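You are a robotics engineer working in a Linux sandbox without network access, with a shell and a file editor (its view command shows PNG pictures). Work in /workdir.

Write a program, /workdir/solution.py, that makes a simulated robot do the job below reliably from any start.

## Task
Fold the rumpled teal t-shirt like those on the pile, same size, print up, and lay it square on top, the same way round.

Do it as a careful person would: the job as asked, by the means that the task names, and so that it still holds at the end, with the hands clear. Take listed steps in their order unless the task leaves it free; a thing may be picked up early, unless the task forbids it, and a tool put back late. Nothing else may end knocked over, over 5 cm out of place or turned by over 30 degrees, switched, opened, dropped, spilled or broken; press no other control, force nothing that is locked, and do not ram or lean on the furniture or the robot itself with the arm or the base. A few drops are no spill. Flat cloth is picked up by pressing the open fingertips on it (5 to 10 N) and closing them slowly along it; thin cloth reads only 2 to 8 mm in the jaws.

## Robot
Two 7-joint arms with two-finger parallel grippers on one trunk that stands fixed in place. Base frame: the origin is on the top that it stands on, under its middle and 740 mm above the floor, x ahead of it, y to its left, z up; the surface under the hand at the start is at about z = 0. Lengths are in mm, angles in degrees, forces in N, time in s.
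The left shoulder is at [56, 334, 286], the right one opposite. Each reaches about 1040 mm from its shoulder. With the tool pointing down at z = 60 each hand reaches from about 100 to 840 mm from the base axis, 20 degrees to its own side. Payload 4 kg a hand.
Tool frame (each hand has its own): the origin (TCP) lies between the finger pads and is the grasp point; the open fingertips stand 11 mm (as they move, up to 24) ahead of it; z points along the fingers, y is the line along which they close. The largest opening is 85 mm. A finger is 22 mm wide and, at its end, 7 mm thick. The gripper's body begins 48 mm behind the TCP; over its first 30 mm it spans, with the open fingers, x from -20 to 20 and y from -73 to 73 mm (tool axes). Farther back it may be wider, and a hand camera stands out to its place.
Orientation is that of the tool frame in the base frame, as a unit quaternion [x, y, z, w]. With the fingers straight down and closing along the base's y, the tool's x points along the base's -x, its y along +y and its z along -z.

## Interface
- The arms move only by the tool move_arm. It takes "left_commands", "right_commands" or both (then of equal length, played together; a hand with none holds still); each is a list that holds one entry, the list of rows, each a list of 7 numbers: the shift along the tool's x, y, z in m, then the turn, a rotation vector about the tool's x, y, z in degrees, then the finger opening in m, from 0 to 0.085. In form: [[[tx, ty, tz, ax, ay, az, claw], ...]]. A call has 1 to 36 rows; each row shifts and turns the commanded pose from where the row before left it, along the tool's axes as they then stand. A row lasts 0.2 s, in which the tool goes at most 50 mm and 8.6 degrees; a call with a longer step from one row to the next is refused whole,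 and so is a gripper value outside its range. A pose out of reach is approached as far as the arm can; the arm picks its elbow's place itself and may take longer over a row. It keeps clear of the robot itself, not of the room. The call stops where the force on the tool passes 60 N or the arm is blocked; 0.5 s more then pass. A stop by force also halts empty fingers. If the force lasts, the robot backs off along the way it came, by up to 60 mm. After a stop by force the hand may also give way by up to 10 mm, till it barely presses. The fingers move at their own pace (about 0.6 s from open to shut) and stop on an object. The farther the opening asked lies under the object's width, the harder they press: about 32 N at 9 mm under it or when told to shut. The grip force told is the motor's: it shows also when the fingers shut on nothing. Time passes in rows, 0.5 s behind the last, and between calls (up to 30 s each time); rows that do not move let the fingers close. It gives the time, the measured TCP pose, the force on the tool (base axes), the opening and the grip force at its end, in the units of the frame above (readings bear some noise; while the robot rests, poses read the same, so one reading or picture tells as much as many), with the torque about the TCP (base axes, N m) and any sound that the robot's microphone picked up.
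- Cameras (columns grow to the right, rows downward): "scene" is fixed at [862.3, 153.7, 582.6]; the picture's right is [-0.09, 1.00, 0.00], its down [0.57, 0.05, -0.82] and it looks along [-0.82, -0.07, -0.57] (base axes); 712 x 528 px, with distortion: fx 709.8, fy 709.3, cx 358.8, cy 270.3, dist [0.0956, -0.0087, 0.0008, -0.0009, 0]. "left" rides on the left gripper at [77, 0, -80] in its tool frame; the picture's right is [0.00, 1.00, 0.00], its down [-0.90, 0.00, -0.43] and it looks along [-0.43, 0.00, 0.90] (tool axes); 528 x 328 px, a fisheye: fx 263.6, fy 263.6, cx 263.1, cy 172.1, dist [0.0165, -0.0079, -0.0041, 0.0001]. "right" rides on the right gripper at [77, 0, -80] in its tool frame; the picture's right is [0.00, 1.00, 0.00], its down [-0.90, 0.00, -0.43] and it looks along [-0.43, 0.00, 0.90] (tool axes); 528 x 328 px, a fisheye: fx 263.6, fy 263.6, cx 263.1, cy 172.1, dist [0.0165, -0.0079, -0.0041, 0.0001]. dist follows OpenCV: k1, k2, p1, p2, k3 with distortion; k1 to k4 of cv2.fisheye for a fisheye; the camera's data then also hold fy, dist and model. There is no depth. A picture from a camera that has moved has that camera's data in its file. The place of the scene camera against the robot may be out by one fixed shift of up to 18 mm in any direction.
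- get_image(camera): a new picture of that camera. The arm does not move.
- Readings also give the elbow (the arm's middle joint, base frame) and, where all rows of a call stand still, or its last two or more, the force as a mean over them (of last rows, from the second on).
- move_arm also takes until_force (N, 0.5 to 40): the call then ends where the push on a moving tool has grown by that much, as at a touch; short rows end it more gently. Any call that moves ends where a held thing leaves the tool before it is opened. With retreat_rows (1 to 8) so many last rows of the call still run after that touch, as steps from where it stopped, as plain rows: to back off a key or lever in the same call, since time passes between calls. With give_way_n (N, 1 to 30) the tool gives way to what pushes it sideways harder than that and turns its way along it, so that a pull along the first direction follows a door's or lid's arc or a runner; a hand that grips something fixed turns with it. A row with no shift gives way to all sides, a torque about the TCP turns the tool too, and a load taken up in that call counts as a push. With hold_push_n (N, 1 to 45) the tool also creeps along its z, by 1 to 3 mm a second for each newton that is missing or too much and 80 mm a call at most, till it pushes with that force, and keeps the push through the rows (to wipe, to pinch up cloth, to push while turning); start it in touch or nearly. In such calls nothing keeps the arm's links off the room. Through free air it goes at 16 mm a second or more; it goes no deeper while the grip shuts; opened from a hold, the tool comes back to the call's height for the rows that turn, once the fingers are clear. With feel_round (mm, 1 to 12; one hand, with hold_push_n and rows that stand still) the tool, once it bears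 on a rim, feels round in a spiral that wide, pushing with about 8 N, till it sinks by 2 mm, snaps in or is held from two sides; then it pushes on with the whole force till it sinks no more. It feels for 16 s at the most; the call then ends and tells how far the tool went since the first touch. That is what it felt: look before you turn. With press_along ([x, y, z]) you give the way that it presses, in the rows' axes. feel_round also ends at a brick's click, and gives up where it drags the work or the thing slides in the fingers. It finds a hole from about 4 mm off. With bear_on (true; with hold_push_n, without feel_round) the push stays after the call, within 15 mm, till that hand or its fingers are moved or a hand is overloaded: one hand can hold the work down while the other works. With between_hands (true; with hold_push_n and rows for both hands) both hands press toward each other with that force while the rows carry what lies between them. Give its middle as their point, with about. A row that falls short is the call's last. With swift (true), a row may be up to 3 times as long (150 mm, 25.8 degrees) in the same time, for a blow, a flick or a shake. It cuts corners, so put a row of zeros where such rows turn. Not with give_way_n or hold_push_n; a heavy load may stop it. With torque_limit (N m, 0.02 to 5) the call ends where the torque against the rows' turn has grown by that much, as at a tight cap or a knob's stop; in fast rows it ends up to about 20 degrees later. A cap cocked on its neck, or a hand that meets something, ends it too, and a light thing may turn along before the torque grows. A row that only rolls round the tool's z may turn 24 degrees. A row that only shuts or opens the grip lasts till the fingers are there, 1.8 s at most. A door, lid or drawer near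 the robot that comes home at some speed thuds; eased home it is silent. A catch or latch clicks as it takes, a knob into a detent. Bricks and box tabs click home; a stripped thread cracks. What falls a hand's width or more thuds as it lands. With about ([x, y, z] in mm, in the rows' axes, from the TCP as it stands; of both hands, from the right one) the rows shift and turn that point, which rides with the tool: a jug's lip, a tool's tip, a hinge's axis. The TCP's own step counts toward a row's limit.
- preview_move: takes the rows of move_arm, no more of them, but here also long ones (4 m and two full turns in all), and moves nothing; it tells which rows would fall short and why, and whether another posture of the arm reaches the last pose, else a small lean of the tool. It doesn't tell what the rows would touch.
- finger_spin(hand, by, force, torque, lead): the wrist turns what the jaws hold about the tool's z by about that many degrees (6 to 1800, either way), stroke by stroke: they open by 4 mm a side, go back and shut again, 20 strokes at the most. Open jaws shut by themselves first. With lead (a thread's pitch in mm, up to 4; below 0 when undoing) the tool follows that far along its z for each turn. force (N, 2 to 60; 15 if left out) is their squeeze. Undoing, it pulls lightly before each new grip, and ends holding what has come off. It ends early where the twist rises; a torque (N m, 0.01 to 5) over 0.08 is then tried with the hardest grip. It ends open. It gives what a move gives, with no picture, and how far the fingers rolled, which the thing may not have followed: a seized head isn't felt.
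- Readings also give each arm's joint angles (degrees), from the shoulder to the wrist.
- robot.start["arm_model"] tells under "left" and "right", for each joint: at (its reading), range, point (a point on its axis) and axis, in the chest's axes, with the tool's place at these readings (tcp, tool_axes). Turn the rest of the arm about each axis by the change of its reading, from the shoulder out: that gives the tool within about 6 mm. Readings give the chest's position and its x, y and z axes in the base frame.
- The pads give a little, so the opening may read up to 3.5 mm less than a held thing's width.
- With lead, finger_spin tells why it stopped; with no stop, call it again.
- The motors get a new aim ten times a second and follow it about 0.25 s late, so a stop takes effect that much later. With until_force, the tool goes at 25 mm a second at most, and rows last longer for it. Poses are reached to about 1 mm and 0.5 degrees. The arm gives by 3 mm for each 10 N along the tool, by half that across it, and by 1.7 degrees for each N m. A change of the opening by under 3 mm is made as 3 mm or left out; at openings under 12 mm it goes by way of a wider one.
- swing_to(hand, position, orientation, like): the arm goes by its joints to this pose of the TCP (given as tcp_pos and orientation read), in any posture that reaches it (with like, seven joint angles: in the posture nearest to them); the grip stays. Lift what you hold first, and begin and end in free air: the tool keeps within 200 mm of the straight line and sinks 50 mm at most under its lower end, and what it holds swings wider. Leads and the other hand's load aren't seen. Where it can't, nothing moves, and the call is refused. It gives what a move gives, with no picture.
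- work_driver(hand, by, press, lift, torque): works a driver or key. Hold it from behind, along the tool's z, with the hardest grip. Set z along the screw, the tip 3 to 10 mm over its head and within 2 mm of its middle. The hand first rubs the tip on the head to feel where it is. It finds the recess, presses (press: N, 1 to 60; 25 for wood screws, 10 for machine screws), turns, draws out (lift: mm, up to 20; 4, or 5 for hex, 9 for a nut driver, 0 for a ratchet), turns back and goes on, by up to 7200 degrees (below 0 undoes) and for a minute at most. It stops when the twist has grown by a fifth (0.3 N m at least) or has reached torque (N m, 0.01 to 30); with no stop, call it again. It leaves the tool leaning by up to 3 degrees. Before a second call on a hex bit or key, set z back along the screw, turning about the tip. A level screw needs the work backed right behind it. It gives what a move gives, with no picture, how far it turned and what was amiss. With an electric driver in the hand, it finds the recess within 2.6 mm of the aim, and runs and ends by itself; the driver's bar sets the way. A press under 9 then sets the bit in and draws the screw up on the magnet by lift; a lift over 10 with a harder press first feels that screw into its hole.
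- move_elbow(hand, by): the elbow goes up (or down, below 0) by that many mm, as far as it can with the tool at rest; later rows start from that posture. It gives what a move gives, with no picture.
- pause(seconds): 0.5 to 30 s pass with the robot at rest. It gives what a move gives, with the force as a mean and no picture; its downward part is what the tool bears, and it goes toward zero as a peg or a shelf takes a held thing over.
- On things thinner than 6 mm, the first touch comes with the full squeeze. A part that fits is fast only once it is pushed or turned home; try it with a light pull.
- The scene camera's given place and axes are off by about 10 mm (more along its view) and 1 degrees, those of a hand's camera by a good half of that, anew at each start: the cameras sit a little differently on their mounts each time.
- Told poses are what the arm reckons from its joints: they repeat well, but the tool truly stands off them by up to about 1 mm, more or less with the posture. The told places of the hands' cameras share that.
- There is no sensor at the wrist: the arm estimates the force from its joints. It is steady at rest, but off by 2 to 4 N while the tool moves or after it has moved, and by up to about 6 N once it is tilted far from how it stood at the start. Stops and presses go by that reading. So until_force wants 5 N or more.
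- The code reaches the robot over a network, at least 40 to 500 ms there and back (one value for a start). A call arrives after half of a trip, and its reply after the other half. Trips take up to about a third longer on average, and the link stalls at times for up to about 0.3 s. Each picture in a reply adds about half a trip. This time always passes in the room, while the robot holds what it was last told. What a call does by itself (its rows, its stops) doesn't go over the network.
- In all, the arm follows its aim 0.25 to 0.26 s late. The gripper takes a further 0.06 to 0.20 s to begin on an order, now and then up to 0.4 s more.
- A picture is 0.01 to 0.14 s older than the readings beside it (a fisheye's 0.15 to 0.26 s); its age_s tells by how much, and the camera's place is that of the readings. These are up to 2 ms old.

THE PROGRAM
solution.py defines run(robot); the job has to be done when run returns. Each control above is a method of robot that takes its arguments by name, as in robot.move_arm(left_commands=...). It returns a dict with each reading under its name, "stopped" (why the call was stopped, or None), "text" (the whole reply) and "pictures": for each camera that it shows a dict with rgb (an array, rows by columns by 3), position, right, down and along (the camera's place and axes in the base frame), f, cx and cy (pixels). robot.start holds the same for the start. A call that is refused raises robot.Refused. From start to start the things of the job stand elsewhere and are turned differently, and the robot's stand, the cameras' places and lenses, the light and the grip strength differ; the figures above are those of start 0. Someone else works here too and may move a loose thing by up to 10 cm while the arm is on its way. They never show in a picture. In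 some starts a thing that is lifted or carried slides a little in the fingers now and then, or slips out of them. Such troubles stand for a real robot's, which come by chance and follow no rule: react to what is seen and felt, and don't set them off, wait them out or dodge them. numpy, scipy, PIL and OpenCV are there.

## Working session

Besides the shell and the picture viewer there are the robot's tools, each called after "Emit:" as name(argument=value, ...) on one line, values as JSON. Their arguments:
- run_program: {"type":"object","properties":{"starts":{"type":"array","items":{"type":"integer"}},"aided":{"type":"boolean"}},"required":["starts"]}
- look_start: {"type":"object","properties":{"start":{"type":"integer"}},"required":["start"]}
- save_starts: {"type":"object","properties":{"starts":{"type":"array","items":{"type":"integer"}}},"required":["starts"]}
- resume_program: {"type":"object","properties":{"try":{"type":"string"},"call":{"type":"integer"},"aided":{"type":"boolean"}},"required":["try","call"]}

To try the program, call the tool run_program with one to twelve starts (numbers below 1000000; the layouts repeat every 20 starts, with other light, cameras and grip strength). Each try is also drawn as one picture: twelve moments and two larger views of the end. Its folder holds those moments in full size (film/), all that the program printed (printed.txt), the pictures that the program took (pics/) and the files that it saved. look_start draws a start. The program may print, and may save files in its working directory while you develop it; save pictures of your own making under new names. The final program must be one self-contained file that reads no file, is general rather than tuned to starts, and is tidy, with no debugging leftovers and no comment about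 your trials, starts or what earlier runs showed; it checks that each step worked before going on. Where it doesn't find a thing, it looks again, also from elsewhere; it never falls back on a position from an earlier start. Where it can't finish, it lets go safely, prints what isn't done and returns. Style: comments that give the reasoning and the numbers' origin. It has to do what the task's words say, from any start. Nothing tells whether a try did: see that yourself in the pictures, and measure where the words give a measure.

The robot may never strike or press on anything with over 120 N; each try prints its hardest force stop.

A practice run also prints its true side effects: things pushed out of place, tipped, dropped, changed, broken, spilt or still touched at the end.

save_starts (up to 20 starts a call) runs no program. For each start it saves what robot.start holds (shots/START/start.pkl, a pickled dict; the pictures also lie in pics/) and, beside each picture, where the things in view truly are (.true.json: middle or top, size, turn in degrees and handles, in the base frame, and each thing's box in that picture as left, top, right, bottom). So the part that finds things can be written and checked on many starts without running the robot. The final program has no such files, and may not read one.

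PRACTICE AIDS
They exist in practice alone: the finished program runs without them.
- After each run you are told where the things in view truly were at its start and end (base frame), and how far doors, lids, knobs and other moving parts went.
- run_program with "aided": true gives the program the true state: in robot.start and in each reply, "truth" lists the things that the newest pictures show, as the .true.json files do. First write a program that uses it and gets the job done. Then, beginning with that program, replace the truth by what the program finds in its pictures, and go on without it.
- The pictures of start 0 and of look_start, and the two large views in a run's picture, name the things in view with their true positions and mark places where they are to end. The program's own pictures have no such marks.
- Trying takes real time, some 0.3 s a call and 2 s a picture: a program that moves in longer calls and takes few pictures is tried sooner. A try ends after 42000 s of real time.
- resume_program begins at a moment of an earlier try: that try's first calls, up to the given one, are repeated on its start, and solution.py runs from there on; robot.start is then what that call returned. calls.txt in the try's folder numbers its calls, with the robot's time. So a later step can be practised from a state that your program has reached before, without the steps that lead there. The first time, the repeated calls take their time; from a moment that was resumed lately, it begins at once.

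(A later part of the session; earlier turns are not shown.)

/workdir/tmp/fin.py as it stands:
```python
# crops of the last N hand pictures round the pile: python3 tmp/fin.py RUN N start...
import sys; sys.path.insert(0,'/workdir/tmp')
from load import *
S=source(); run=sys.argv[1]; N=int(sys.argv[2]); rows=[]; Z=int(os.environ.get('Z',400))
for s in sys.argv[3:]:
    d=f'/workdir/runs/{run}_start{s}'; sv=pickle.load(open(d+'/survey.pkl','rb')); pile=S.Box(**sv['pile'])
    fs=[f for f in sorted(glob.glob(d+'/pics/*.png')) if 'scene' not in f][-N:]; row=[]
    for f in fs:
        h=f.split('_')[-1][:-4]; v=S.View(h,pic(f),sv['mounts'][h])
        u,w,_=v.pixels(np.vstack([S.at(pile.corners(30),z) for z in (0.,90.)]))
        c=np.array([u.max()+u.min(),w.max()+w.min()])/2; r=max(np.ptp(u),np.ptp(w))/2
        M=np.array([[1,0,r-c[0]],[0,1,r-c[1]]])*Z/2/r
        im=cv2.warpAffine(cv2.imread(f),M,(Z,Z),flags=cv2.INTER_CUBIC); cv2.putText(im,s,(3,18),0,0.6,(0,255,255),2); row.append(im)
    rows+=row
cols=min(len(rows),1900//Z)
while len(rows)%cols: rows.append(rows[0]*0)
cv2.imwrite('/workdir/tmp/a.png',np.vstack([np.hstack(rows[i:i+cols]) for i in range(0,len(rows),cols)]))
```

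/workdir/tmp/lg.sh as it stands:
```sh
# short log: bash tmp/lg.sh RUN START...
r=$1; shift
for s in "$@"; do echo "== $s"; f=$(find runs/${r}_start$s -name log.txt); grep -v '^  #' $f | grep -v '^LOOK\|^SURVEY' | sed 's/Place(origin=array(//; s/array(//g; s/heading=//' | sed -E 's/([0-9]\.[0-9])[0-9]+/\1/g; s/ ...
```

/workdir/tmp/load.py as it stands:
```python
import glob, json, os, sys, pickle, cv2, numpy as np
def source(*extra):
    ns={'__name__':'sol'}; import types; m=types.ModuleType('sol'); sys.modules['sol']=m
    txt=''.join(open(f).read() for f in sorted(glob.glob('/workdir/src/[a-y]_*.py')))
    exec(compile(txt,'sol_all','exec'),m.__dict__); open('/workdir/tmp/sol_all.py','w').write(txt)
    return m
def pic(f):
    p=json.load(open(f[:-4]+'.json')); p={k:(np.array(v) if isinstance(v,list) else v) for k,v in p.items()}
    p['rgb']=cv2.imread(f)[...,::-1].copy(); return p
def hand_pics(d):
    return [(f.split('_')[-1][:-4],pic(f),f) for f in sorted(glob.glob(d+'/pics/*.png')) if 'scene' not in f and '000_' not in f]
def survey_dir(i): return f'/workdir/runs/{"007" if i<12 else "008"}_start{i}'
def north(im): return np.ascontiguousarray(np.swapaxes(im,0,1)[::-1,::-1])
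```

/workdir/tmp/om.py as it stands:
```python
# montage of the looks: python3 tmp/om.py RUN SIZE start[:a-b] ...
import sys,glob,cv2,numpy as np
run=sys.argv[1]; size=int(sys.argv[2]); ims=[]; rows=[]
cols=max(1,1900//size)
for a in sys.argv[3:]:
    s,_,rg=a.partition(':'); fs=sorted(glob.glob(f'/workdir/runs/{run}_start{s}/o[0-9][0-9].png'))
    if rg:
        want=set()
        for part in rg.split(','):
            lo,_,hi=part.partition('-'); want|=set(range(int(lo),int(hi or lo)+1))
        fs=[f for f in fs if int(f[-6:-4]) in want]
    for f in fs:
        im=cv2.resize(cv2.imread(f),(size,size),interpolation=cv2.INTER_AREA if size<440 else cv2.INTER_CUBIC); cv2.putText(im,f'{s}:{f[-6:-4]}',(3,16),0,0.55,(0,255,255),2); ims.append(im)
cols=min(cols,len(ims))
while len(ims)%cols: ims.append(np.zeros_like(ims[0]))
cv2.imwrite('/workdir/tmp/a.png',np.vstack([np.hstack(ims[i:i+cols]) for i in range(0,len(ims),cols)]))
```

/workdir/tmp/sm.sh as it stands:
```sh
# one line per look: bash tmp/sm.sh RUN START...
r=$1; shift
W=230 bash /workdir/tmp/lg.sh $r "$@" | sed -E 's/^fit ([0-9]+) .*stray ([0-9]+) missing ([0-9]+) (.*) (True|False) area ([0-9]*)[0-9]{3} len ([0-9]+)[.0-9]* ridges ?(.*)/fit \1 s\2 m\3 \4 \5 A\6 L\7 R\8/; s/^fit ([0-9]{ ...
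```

```bash
cd /workdir; bash tmp/sm.sh 015 0 1 2 3 5 6 8 9 10 13 14 16
```

```text
== 0 f261 A33 L267 >draw_out@30 f328 A61 L451 >spread@49 f527 A66 L439 >lay_flat@67 f483 A103 L457 >draw_out@85 f341 A62 L498 >spread@103 f820 A84 L487 >lay_flat@121 fit 1142 s0 m884 [[6,6],[7,24]] True A140 L516 R11656 >lay_flat@140 fit 1371 s152 m0 [[4,7],[6,12]] False A145 L526 R976 the hands can't reach the next fold fit 1364 s180 m0 [[6,6],[5,17]] False A145 L528 R592 >fold_over@174 a hand met something on its way down Not done: the shirt is not folded
== 1 f261 A33 L263 >draw_out@30 f428 A58 L444 >spread@48 f324 A49 L449 >draw_out@66 f249 A54 L495 >spread@84 f560 A81 L485 >lay_flat@108 fit 1007 s24 m7704 [[14,5],[18,10]] False A129 L505 R12992 >lay_flat@127 fit 1072 s292 m5356 [[6,5],[11,3]] False A133 L512 R13912 >lay_flat@146 fit 1141 s0 m4768 [[3,10],[14,2]] False A133 L511 R13572 >smooth@165 fit 1141 s456 m972 [[11,1],[18,1]] False A141 L516 R11072 >smooth@183 fit 1008 s24 m5352 [[3,33],[11,11]] False A132 L518 R12364 refused refused refused refused refused refused refused refused refused refused refused refused >lay_flat@219 f582 A109 L463 >lay_flat@243 fit 793 s40 m8496 [[22,38],[51,44]] False A125 L451 R >draw_out@262 f344 A61 L488 >spread@280 f475 A77 L500 >draw_out@298 f480 A73 L489 >spread@316 f325 A51 L474 >draw_out@334 Not done: the shirt would not lie flat
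== 2 f269 A32 L263 >draw_out@30 f378 A59 L452 >spread@48 f560 A79 L437 >draw_out@66 f421 A64 L500 >spread@84 f355 A63 L483 >draw_out@102 f401 A59 L455 >spread@120 f546 A89 L478 >draw_out@138 f422 A68 L499 >spread@156 fit 904 s0 m31964 [[17,204],[3,28]] True A103 L491 R11468 >draw_out@174 f365 A60 L485 >spread@192 f684 A68 L495 >lay_flat@216 fit 1128 s0 m8084 [[3,12],[10,1]] False A129 L512 R1520 >lay_flat@234 fit 1379 s4 m0 [[6,11],[7,6]] False A144 L515 R1368 >fold_over@252 fold 1141 s 80 missing 8 >fold_over@269 fold 1017 s 4 missing 4 >fold_over@286 a hand met something on its way down f419 A74 L452 >draw_out@302 f319 A59 L457 >spread@320 f263 A83 L463 >draw_out@338 f238 A47 L501 >spread@356 fit 927 s0 m31720 [[17,202],[4,22]] False A103 L488 R6696 >lay_flat@374 fit 1156 s0 m2820 [[7,16],[10,12]] False A132 L496 R11820 >smooth@392 fit 1247 s0 m136 [[21,12],[15,6]] False A139 L504 R4392 >smooth@409 fit 1309 s20 m24 [[17,14],[14,4]] False A140 L507 R1896 >fold_over@426 fold 1136 s 92 missing 72 >fold_over@443 fold 993 s 16 missing 40 >fold_over@460 packet 226.6,width=187.8,top=20) [192.7 -94.5] [423.5 95.6] hem 386.5 >fold_over@478
== 3 f268 A32 L263 >draw_out@30 f346 A58 L454 >spread@48 f341 A56 L450 >draw_out@66 f302 A64 L504 >spread@84 f706 A90 L478 >lay_flat@102 fit 1316 s0 m212 [[7,12],[5,8]] True A138 L504 R3020 >lay_flat@120 f834 A115 L496 >lay_flat@138 fit 1007 s0 m4580 [[6,52],[8,18]] False A130 L493 R16552 >lay_flat@156 fit 1315 s0 m176 [[2,22],[5,10]] False A140 L514 R6000 >smooth@174 fit 1297 s8 m0 [[8,11],[10,11]] False A142 L508 R4120 >smooth@191 fit 1355 s24 m172 [[4,22],[12,12]] False A140 L512 R956 >fold_over@208 fold 1248 s 0 missing 0 >fold_over@225 fold 1084 s 56 missing 0 refused refused >fold_over@246 packet 223.6,width=180.7,top=20) [189.2 -92.6]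 [417.2 88.6] hem 386.6 >fold_over@264
== 5 f246 A33 L265 >draw_out@30 f495 A61 L453 >spread@48 f836 A108 L503 >lay_flat@66 fit 1343 s0 m244 [[6,23],[25,3]] False A139 L509 R348 >lay_flat@84 fit 1303 s64 m128 [[6,4],[5,7]] False A142 L507 R11136 >smooth@103 fit 1274 s244 m0 [[8,8],[10,7]] False A145 L515 R2232 >fold_over@120 fold 1068 s 360 missing 0 >fold_over@137 fold 1050 s 8 missing 0 >fold_over@154 packet 230.4,width=196,top=20) [205.2 -91.9] [443.9 109.6] hem 383.5 >fold_over@172
== 6 f268 A33 L265 >draw_out@30 f436 A60 L461 >spread@48 f480 A90 L450 >draw_out@66 f335 A58 L470 >spread@84 f762 A94 L510 >lay_flat@102 fit 1010 s124 m11748 [[8,6],[7,1]] False A127 L515 R372 >lay_flat@120 fit 972 s76 m17776 [[24,5],[4,0]] False A121 L514 R312 >lay_flat@138 fit 1042 s92 m1716 [[3,24],[9,9]] False A137 L503 R14140 >lay_flat@156 a hand met something on its way down fit 1041 s84 m1672 [[5,24],[10,8]] False A137 L503 R13160 >lay_flat@171 a hand met something on its way down fit 1042 s76 m1720 [[3,26],[7,8]] False A137 L503 R14200 >lay_flat@186 a hand met something on its way down fit 1045 s80 m1696 [[2,25],[9,9]] False A137 L504 R14048 >lay_flat@201 a hand met something on its way down fit 1043 s84 m1668 [[3,25],[10,8]] False A137 L504 R14104 >lay_flat@216 a hand met something on its way down fit 1042 s92 m1672 [[3,26],[8,7]] False A137 L504 R13940 >lay_flat@231 a hand met something on its way down fit 1044 s84 m1760 [[4,25],[9,10]] False A137 L503 R13984 >lay_flat@246 a hand met something on its way down fit 1039 s76 m1784 [[3,26],[10,8]] False A137 L503 R14144 >lay_flat@261 a hand met something on its way down fit 1043 s76 m1732 [[3,26],[11,8]] False A137 L503 R14484 >lay_flat@276 a hand met something on its way down Not done: the shirt would not lie flat
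== 8 f259 A33 L265 >draw_out@30 f354 A63 L457 >spread@48 f660 A107 L509 >lay_flat@66 f639 A119 L493 >lay_flat@87 fit 1266 s4 m0 [[6,3],[13,9]] False A146 L515 R284 >fold_over@105 fold 1093 s 172 missing 0 refused refused refused refused refused refused refused refused refused the hands can't reach the next fold f704 A113 L476 refused refused refused refused refused refused refused refused refused refused refused refused refused refused refused refused refused refused refused refused refused refused refused refused refused refused refused refused refused refused refused refused >draw_out@204 f339 A58 L462 >spread@222 f563 A89 L440 >draw_out@240 f451 A60 L490 >spread@258 f858 A106 L501 >lay_flat@276 fit 925 s0 m28296 [[9,1],[27,4]] True A106 L502 R4532 >lay_flat@294 fit 672 s804 m9224 [[16,41],[20,69]] False A125 L487 R >lay_flat@312 fit 1332 s4 m188 [[17,8],[6,11]] False A139 L497 R11228 >smooth@330 fit 1135 s1256 m0 [[8,13],[8,8]] False A146 L515 R5628 >smooth@347 fit 1152 s2336 m0 [[7,17],[8,10]] False A146 L509 R5148 >lay_flat@364 fit 1225 s232 m4 [[5,11],[5,14]] False A144 L509 R3740 >smooth@383 fit 1176 s1068 m0 [[6,12],[7,13]] False A146 L510 R3496 >fold_over@401 fold 1087 s 712 missing 0 refused refused >fold_over@422 a hand met something on its way down Not done: the shirt is not folded
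== 9 f264 A33 L263 >draw_out@30 f335 A60 L476 >spread@48 f368 A50 L468 >draw_out@66 f361 A55 L426 >draw_out@84 f310 A55 L479 >spread@102 f798 A104 L489 >lay_flat@120 fit 930 s0 m24324 [[16,9],[8,4]] False A112 L505 R6504 >lay_flat@138 fit 1170 s28 m3640 [[6,11],[7,5]] False A136 L516 R9716 >smooth@156 fit 1188 s420 m248 [[17,3],[12,2]] False A141 L518 R4040 >smooth@173 fit 1277 s28 m1032 [[6,6],[8,10]] False A139 L516 R3260 >fold_over@191 fold 1072 s 80 missing 832 refused refused refused refused refused the hands can't reach the next fold refused f757 A106 L469 refused refused refused refused refused refused refused >draw_out@246 f362 A52 L449 >spread@264 f764 A112 L505 >lay_flat@282 fit 740 s1428 m9148 [[30,17],[31,13]] False A129 L517 R >lay_flat@303 fit 1199 s164 m2372 [[5,7],[24,3]] False A136 L518 R11108 >smooth@321 fit 1179 s112 m864 [[9,3],[25,4]] False A139 L518 R9340 >smooth@338 fit 1237 s4 m1516 [[5,8],[22,4]] False A137 L516 R11200 refused refused refused refused refused refused refused refused refused refused refused refused refused >lay_flat@385 a hand met something on its way down fit 1225 s12 m1444 [[3,9],[23,4]] False A137 L515 R10540 >smooth@400 fit 1224 s88 m456 [[7,2],[25,1]] False A140 L514 R6808 >smooth@417 fit 1288 s40 m556 [[6,7],[23,5]] False A139 L518 R5228 refused refused refused refused >lay_flat@456 a hand met something on its way down fit 1293 s12 m700 [[3,8],[22,5]] False A139 L516 R4732 >smooth@471 fit 1210 s160 m24 [[8,4],[20,2]] False A143 L518 R2628 >fold_over@488 fold 1080 s 180 missing 0 >fold_over@505 fold 977 s 8 missing 108 >fold_over@522 packet 220.3,width=188.5,top=20) [198.1 -96.5] [423.6 93.4] hem 389.1 >fold_over@540
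== 10 f265 A34 L266 >draw_out@30 f452 A57 L454 >spread@48 f485 A48 L437 >draw_out@66 f305 A60 L476 >spread@84 f478 A88 L478 >lay_flat@102 fit 1173 s104 m884 [[6,23],[1,22]] True A138 L500 R16376 >lay_flat@120 fit 1281 s1084 m316 [[3,13],[6,23]] False A139 L495 R35972 >lay_flat@138 fit 1196 s472 m228 [[9,12],[4,8]] False A143 L523 R22792 >smooth@156 fit 1137 s1384 m0 [[11,12],[5,14]] False A146 L521 R14944 >smooth@173 fit 1195 s564 m336 [[12,15],[4,15]] False A144 L523 R12640 >lay_flat@190 fit 1143 s872 m232 [[12,12],[4,4]] False A144 L519 R17696 >smooth@208 fit 1098 s1384 m0 [[12,13],[7,12]] False A147 L520 R16936 >smooth@225 fit 1114 s1192 m148 [[12,11],[5,16]] False A146 L521 R13872 >lay_flat@242 fit 1085 s1048 m388 [[14,15],[6,3]] False A145 L521 R18336 >smooth@260 fit 1079 s1296 m0 [[16,13],[6,9]] False A147 L522 R17396 >smooth@277 fit 1087 s1204 m28 [[14,12],[5,13]] False A147 L523 R13580 >lay_flat@294 Not done: the shirt would not lie flat
== 13 f260 A33 L263 >draw_out@30 f328 A53 L456 >spread@48 f472 A68 L430 >draw_out@66 f500 A86 L503 >spread@84 f724 A88 L466 >lay_flat@105 f867 A120 L488 >lay_flat@124 fit 896 s144 m6088 [[15,29],[10,26]] False A130 L500 R >lay_flat@142 fit 1302 s36 m16 [[2,16],[5,6]] False A143 L514 R1796 >smooth@160 fit 1264 s280 m0 [[5,13],[8,8]] False A145 L517 R432 >fold_over@177 fold 1109 s 128 missing 20 >fold_over@194 fold 1032 s 0 missing 0 >fold_over@211 a hand met something on its way down f421 A74 L454 >draw_out@227 f364 A65 L445 >spread@245 f544 A80 L449 >draw_out@263 f317 A63 L461 >spread@281 f742 A97 L495 >lay_flat@299 refused f745 A97 L478 >lay_flat@325 f619 A109 L480 >lay_flat@343 f681 A118 L491 >lay_flat@362 a hand met something on its way down f678 A118 L492 >lay_flat@383 a hand met something on its way down f679 A118 L492 >lay_flat@404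 a hand met something on its way down f685 A118 L491 >lay_flat@419 a hand met something on its way down f681 A118 L492 >lay_flat@434 a hand met something on its way down f677 A118 L493 >lay_flat@455 a hand met something on its way down f679 A118 L491 >lay_flat@470 a hand met something on its way down f681 A118 L491 >lay_flat@485 a hand met something on its way down f684 A118 L491 >lay_flat@500 a hand met something on its way down Not done: the shirt would not lie flat
== 14 f264 A33 L264 >draw_out@30 f462 A58 L452 >spread@48 f482 A47 L433 >draw_out@66 f272 A38 L312 >draw_out@84 f394 A81 L481 >spread@102 f773 A98 L466 >lay_flat@120 fit 1368 s20 m0 [[7,12],[2,10]] False A143 L511 R2356 >smooth@139 fit 1354 s0 m0 [[6,11],[6,4]] False A143 L507 R1092 >fold_over@156 fold 1140 s 80 missing 0 >fold_over@173 fold 1044 s 0 missing 4 >fold_over@190 packet 212.7,width=183.4,top=20) [212.5 -89.7] [428.8 96.2] hem 416.6 >fold_over@208
== 16 f263 A33 L265 >draw_out@30 f321 A59 L458 >spread@48 f793 A94 L498 >draw_out@66 f373 A59 L484 >spread@84 f618 A82 L464 >lay_flat@102 fit 995 s0 m11912 [[4,19],[19,91]] False A126 L482 R4564 >lay_flat@120 f882 A118 L510 >lay_flat@138 f806 A116 L504 >lay_flat@156 f631 A118 L481 >lay_flat@174 a pinch came up empty f629 A116 L470 >lay_flat@190 fit 1181 s136 m0 [[6,13],[6,11]] False A148 L521 R0 >fold_over@209 fold 1027 s 48 missing 232 >fold_over@226 fold 934 s 116 missing 12 >fold_over@243 packet 229.3,width=182,top=20) [195.3 -92.2] [428.9 91.5] hem 388.5 >fold_over@261 
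```

```bash
cd /workdir; for s in 0 2 6 8 9 13; do echo "== $s"; grep -B4 -m1 'a hand met' runs/015_start$s/log.txt | cut -c1-420; done; echo; grep -h REFUSED runs/015_start*/log.txt | sed -E 's/[0-9.-]+/N/g' | sort | uniq -c | cut -c1-300
```

```text
== 0
  #174 preview_move every row is in reach
HANDLE fold_over call 174 2.2 0.2 {'left': ([56.0, -182.0], [280.0, -28.0, 13.0]), 'right': ([308.0, -368.0], [364.0, -330.0, 13.0])}
  #175 move_arm t=583.8 real=1564 | l [62,-186,179] F[1,0,-1] w32.3/0 q[82,40,-1,74,-12,75,-33] | r [305,-374,147] F[-2,0,1] w31.7/0 q[10,11,29,131,-12,45,151] left hand out of reach, approached as far as the arm can: row 2 (row 2: the arm would meet the other arm; short by 31.0 mm and 2.0 degrees)
  #176 move_arm t=585.2 real=1565 | l [62,-186,185] F[1,-1,-3] w40.3/0 q[82,40,-1,73,-12,76,-33] | r [305,-374,185] F[-1,1,2] w39.7/0 q[12,6,30,127,-8,53,146]
a hand met something on its way down
== 2
HANDLE fold_over call 286 16.2 5.5 {'left': ([252.0, -455.0], [203.0, -117.0, 22.0]), 'right': ([383.0, -435.0], [334.0, -98.0, 22.0])}
  #287 move_arm t=892.6 real=2445 | l [273,-457,71] F[0,0,0] w35.8/0 q[64,86,-8,2,-22,80,-101] | r [391,-452,71] F[0,0,2] w35.8/0 q[-14,37,2,108,6,52,17]
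  #288 move_arm t=894.2 real=2447 | l [272,-457,60] F[0,-1,-1] w35.8/0 q[64,86,-8,3,-22,78,-100] | r [392,-452,37] F[-1,0,1] w35.8/0 q[-14,41,2,108,6,47,17] left hand out of reach, approached as far as the arm can: row 1 (row 1: joint 4 at its end (1 is at the shoulder); short by 24.0 mm and 1.0 degrees)
  #289 move_arm t=897.4 real=2451 | l [270,-458,124] F[-3,0,2] w40.0/0 q[64,81,4,2,-33,82,-103] | r [393,-452,148] F[4,-1,-4] w39.7/0 q[-14,29,2,103,5,64,18] left hand out of reach, approached as far as the arm can: row 4 (row 4: joint 4 at its end (1 is at the shoulder); short by 32.0 mm and 0.0 degrees)
a hand met something on its way down
== 6
  #156 preview_move every row is in reach
HANDLE lay_flat call 156 2.0 0.4 {'right': ([89.0, 194.0], [92.0, 200.0, 10.0]), 'left': ([381.0, 276.0], [384.0, 294.0, 10.0])}
  #157 move_arm t=593.0 real=1655 | l [372,290,70] F[1,0,1] w32.0/0 q[6,26,0,128,-3,26,-39] | r [86,207,80] F[0,0,0] w32.0/0 q[80,46,-2,81,-10,56,-44] right hand out of reach, approached as far as the arm can: row 4 (row 4: the arm would meet the robot's body; short by 10.0 mm and 0.0 degrees)
  #158 move_arm t=596.1 real=1657 | l [372,291,185] F[2,1,-1] w40.0/0 q[30,12,30,120,-10,51,-31] | r [85,207,186] F[-1,2,0] w40.0/0 q[80,39,-2,74,-9,70,-47]
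a hand met something on its way down
== 8
  #422 preview_move every row is in reach
HANDLE fold_over call 422 1.7 0.3 {'right': ([77.0, 201.0], [246.0, 21.0, 13.0]), 'left': ([361.0, 331.0], [392.0, 297.0, 13.0])}
  #423 move_arm t=1520.1 real=3735 | l [355,340,109] F[-4,-2,2] w31.6/0 q[-57,58,-88,124,57,69,-104] | r [77,207,138] F[-2,0,0] w32.0/0 q[81,42,-2,78,-9,64,-43] right hand out of reach, approached as far as the arm can: row 3 (row 3: the arm would meet the other arm; short by 29.0 mm and 1.0 degrees)
  #424 move_arm t=1521.8 real=3736 | l [355,341,184] F[-4,-2,2] w39.6/0 q[-61,52,-97,118,46,77,-98] | r [77,208,186] F[-1,-1,0] w40.0/0 q[82,39,-2,74,-9,71,-44]
a hand met something on its way down
== 9
  #385 preview_move every row is in reach
HANDLE lay_flat call 385 2.1 0.2 {'right': ([92.0, 207.0], [47.0, 190.0, 10.0]), 'left': ([378.0, 357.0], [313.0, 343.0, 10.0])}
  #386 move_arm t=1302.2 real=3031 | l [376,362,146] F[0,-1,0] w31.5/0 q[-47,24,-52,121,23,46,120] | r [94,208,175] F[0,0,0] w32.5/0 q[82,39,-2,76,-5,67,-41] right hand out of reach, approached as far as the arm can: row 2 (row 2: the arm would meet the other arm; short by 29.0 mm and 2.0 degrees)
  #387 move_arm t=1303.5 real=3032 | l [375,362,185] F[-1,-1,-1] w40.9/0 q[-52,20,-56,118,18,53,125] | r [94,208,186] F[2,0,0] w40.5/0 q[82,38,-2,75,-5,69,-41]
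a hand met something on its way down
== 13
HANDLE fold_over call 211 10.7 3.3 {'left': ([223.0, -439.0], [206.0, -97.0, 22.0]), 'right': ([355.0, -437.0], [338.0, -91.0, 22.0])}
  #212 move_arm t=699.5 real=1920 | l [242,-445,73] F[-1,-1,1] w36.5/0 q[65,86,-9,2,-22,83,85] | r [359,-455,72] F[0,0,2] w36.5/0 q[-19,31,2,118,2,41,22]
  #213 move_arm t=701.2 real=1926 | l [242,-445,47] F[0,-1,1] w36.5/0 q[65,87,-5,3,-26,82,86] | r [359,-456,36] F[0,0,3] w36.5/0 q[-19,36,2,120,2,35,20] left hand out of reach, approached as far as the arm can: row 1 (row 1: joint 4 at its end (1 is at the shoulder); short by 12.0 mm and 1.0 degrees)
  #214 move_arm t=704.3 real=1933 | l [240,-442,116] F[0,-2,0] w40.3/0 q[65,82,4,2,-35,87,83] | r [359,-455,148] F[0,0,3] w40.3/0 q[-19,22,2,114,2,55,21] left hand out of reach, approached as far as the arm can: row 4 (row 4: joint 4 at its end (1 is at the shoulder); short by 35.0 mm and 0.0 degrees)
a hand met something on its way down

     88    REFUSED swing_to it found no way there; nothing moved
```

```bash
cd /workdir; export OMP_NUM_THREADS=1; python3 tmp/om.py 015 270 10:6-16 1:6-12 9:7-10,16-21
```

```text
(no output)
```

View /workdir/tmp/a.png

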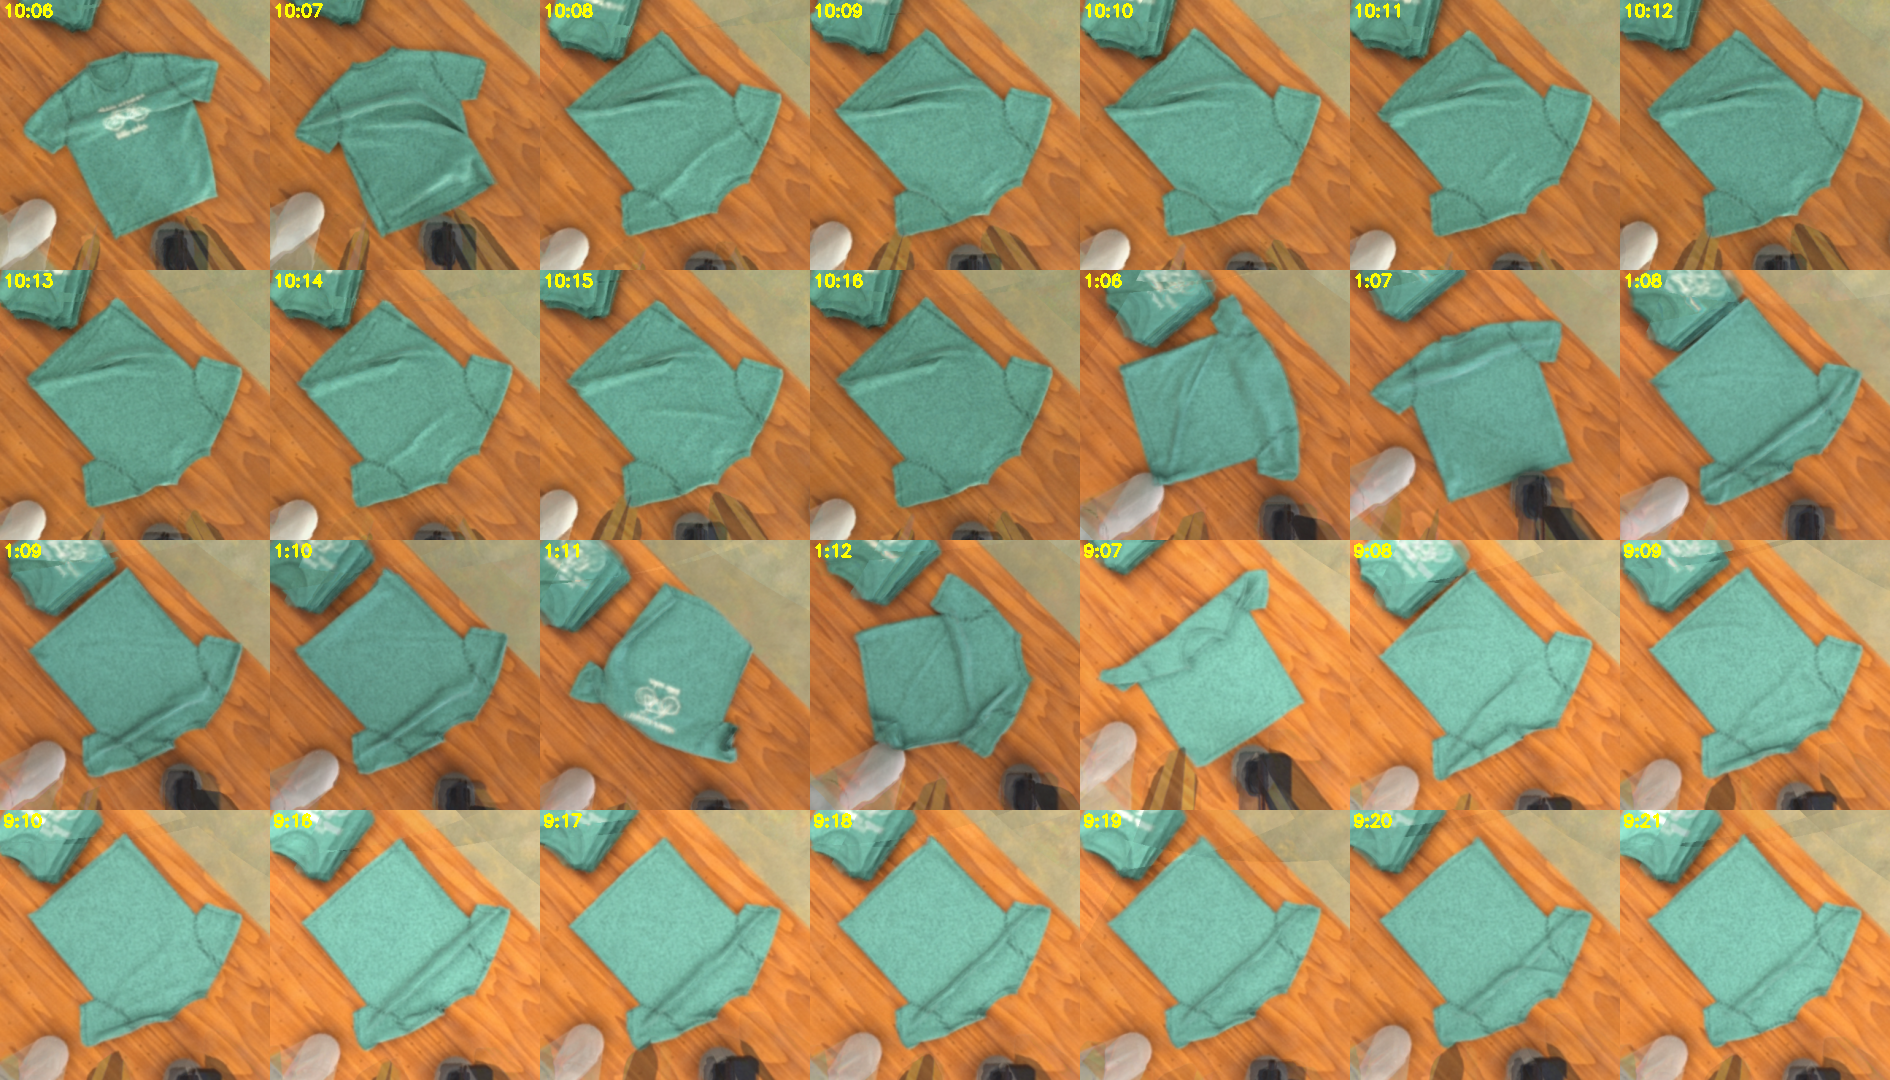

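```bash
cd /workdir; ls runs/015_start10 runs/015_start10/film | head -50; grep -n 'HANDLE\|LOOK' runs/015_start10/log.txt | sed -n 11,24p | cut -c1-200; ls runs/015_start10/pics | tail -8
```

```text
runs/015_start10:
calls.txt
film
film.png
log.txt
o01.pkl
o01.png
o02.pkl
o02.png
o03.pkl
o03.png
o04.pkl
o04.png
o05.pkl
o05.png
o06.pkl
o06.png
o07.pkl
o07.png
o08.pkl
o08.png
o09.pkl
o09.png
o10.pkl
o10.png
o11.pkl
o11.png
o12.pkl
o12.png
o13.pkl
o13.png
o14.pkl
o14.png
o15.pkl
o15.png
o16.pkl
o16.png
pics
printed.txt
solution.py
survey.pkl

runs/015_start10/film:
00_0s.png
01_27s.png
02_70s.png
03_96s.png
04_130s.png
05_167s.png
06_230s.png
134:LOOK 6 call 117 middle [263.6  90.9]
139:HANDLE lay_flat call 120 1.4 0.2 {'left': ([427.0, -90.0], [264.0, 333.0, 10.0]), 'right': ([121.0, -80.0], [36.0, 127.0, 10.0])}
155:LOOK 7 call 135 middle [246.9  86.5]
160:HANDLE lay_flat call 138 1.4 0.3 {'right': ([413.0, -88.0], [107.0, 179.0, 10.0]), 'left': ([133.0, -100.0], [388.0, 303.0, 10.0])}
176:LOOK 8 call 153 middle [334.4  73. ]
181:HANDLE smooth call 156 0.2 0.4 {'right': ([291.0, -119.0], [265.0, -143.0, 10.0]), 'left': ([145.0, 51.0], [118.0, 27.0, 10.0])}
196:LOOK 9 call 170 middle [318.9  56. ]
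201:HANDLE smooth call 173 0.0 0.0 {'right': ([538.0, 109.0], [564.0, 134.0, 10.0]), 'left': ([389.0, 277.0], [415.0, 301.0, 10.0])}
216:LOOK 10 call 187 middle [337.5  76. ]
221:HANDLE lay_flat call 190 1.0 0.3 {'right': ([113.0, 172.0], [107.0, 179.0, 10.0]), 'left': ([401.0, 312.0], [388.0, 303.0, 10.0])}
237:LOOK 11 call 205 middle [339.1  65.6]
242:HANDLE smooth call 208 0.1 0.1 {'right': ([296.0, -125.0], [269.0, -149.0, 10.0]), 'left': ([149.0, 44.0], [122.0, 20.0, 10.0])}
257:LOOK 12 call 222 middle [318.7  46.5]
262:HANDLE smooth call 225 0.0 0.0 {'right': ([537.0, 97.0], [563.0, 121.0, 10.0]), 'left': ([390.0, 266.0], [416.0, 291.0, 10.0])}
330_left.json
330_left.png
331_right.json
331_right.png
335_left.json
335_left.png
336_right.json
336_right.png
```

```bash
cd /workdir; export OMP_NUM_THREADS=1; python3 tmp/om.py 015 620 10:7,8,13 9:16,18,21
```

```text
(no output)
```

View /workdir/tmp/a.png

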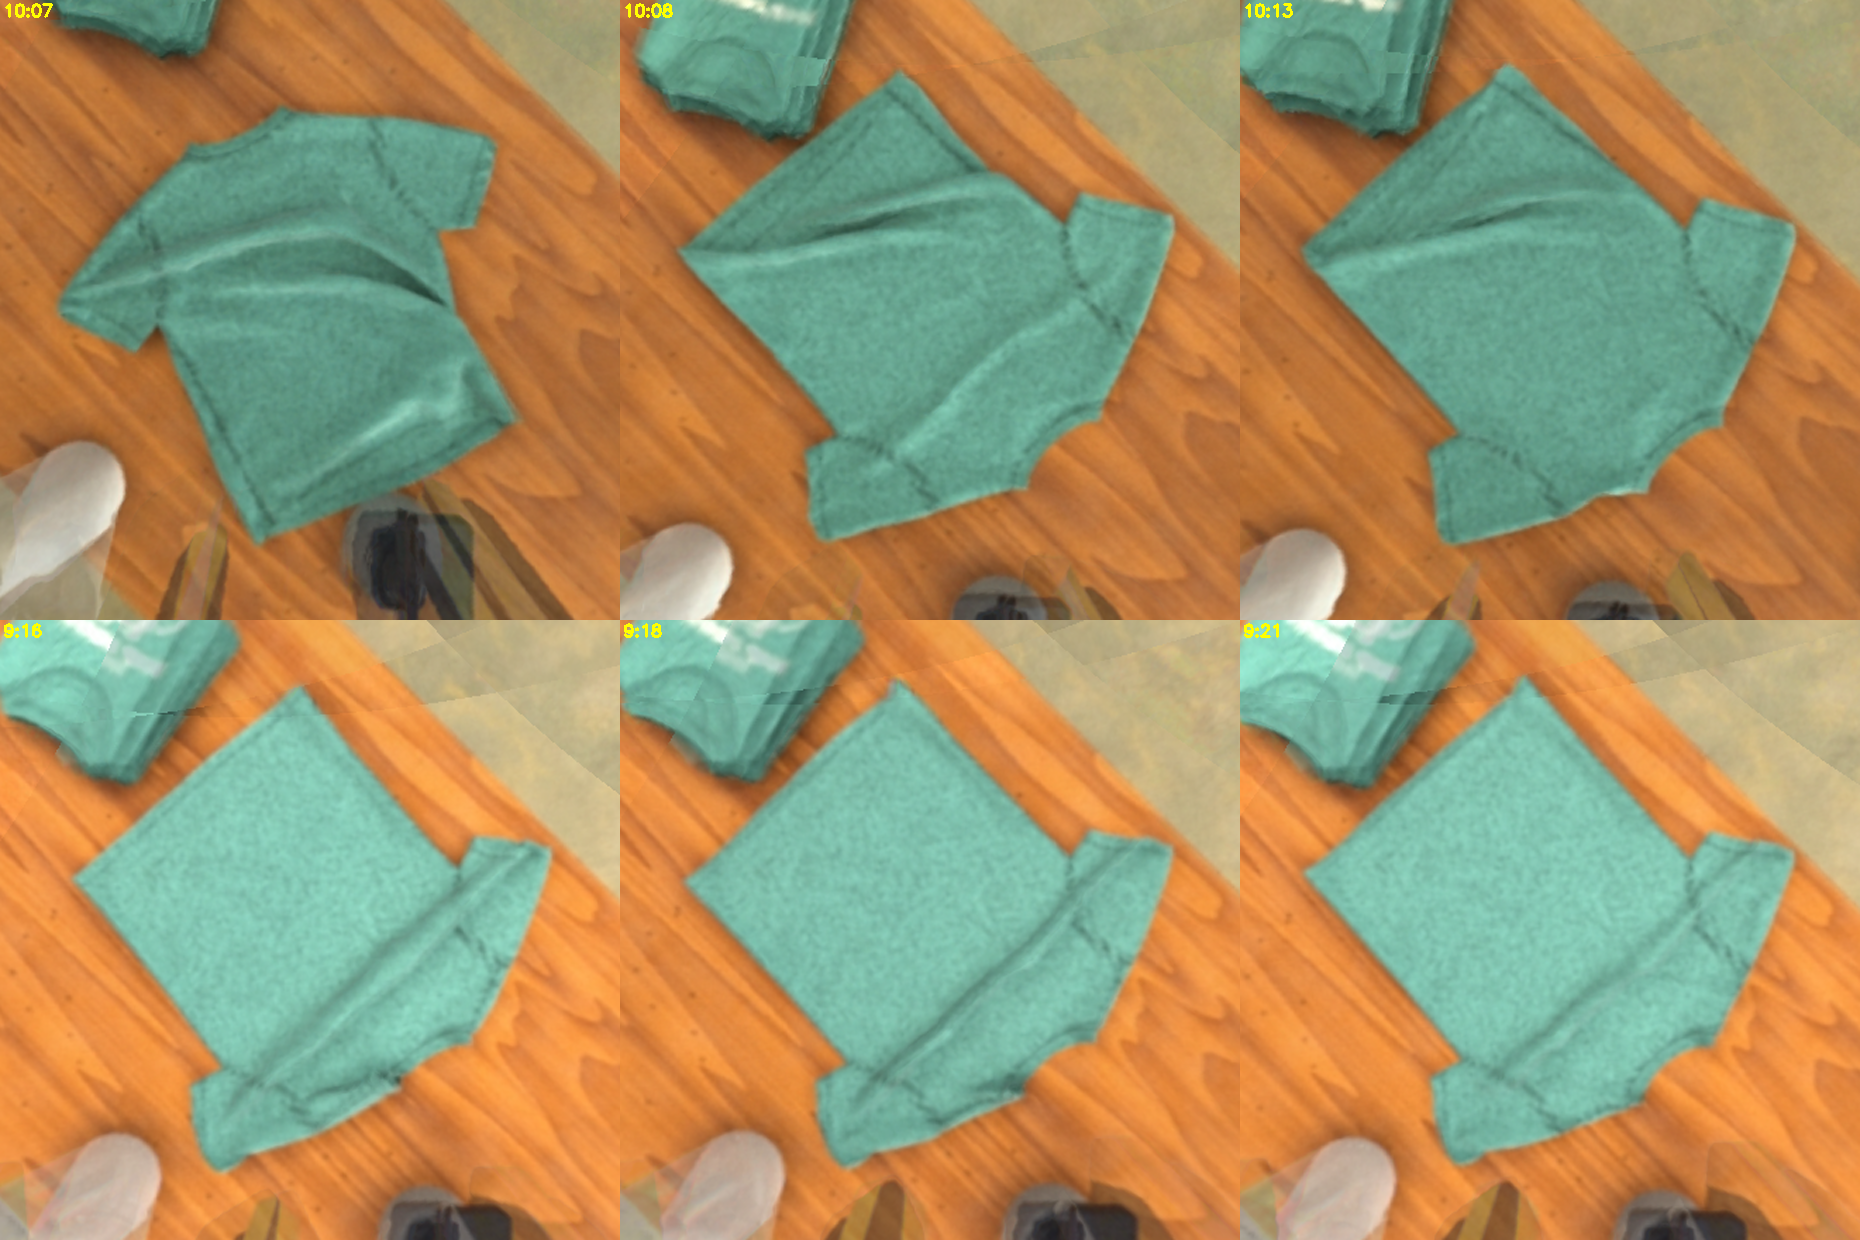

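```bash
cd /workdir; export OMP_NUM_THREADS=1; Z=310 python3 tmp/fin.py 015 3 2 5 9 16 3 14
```

```text
(no output)
```

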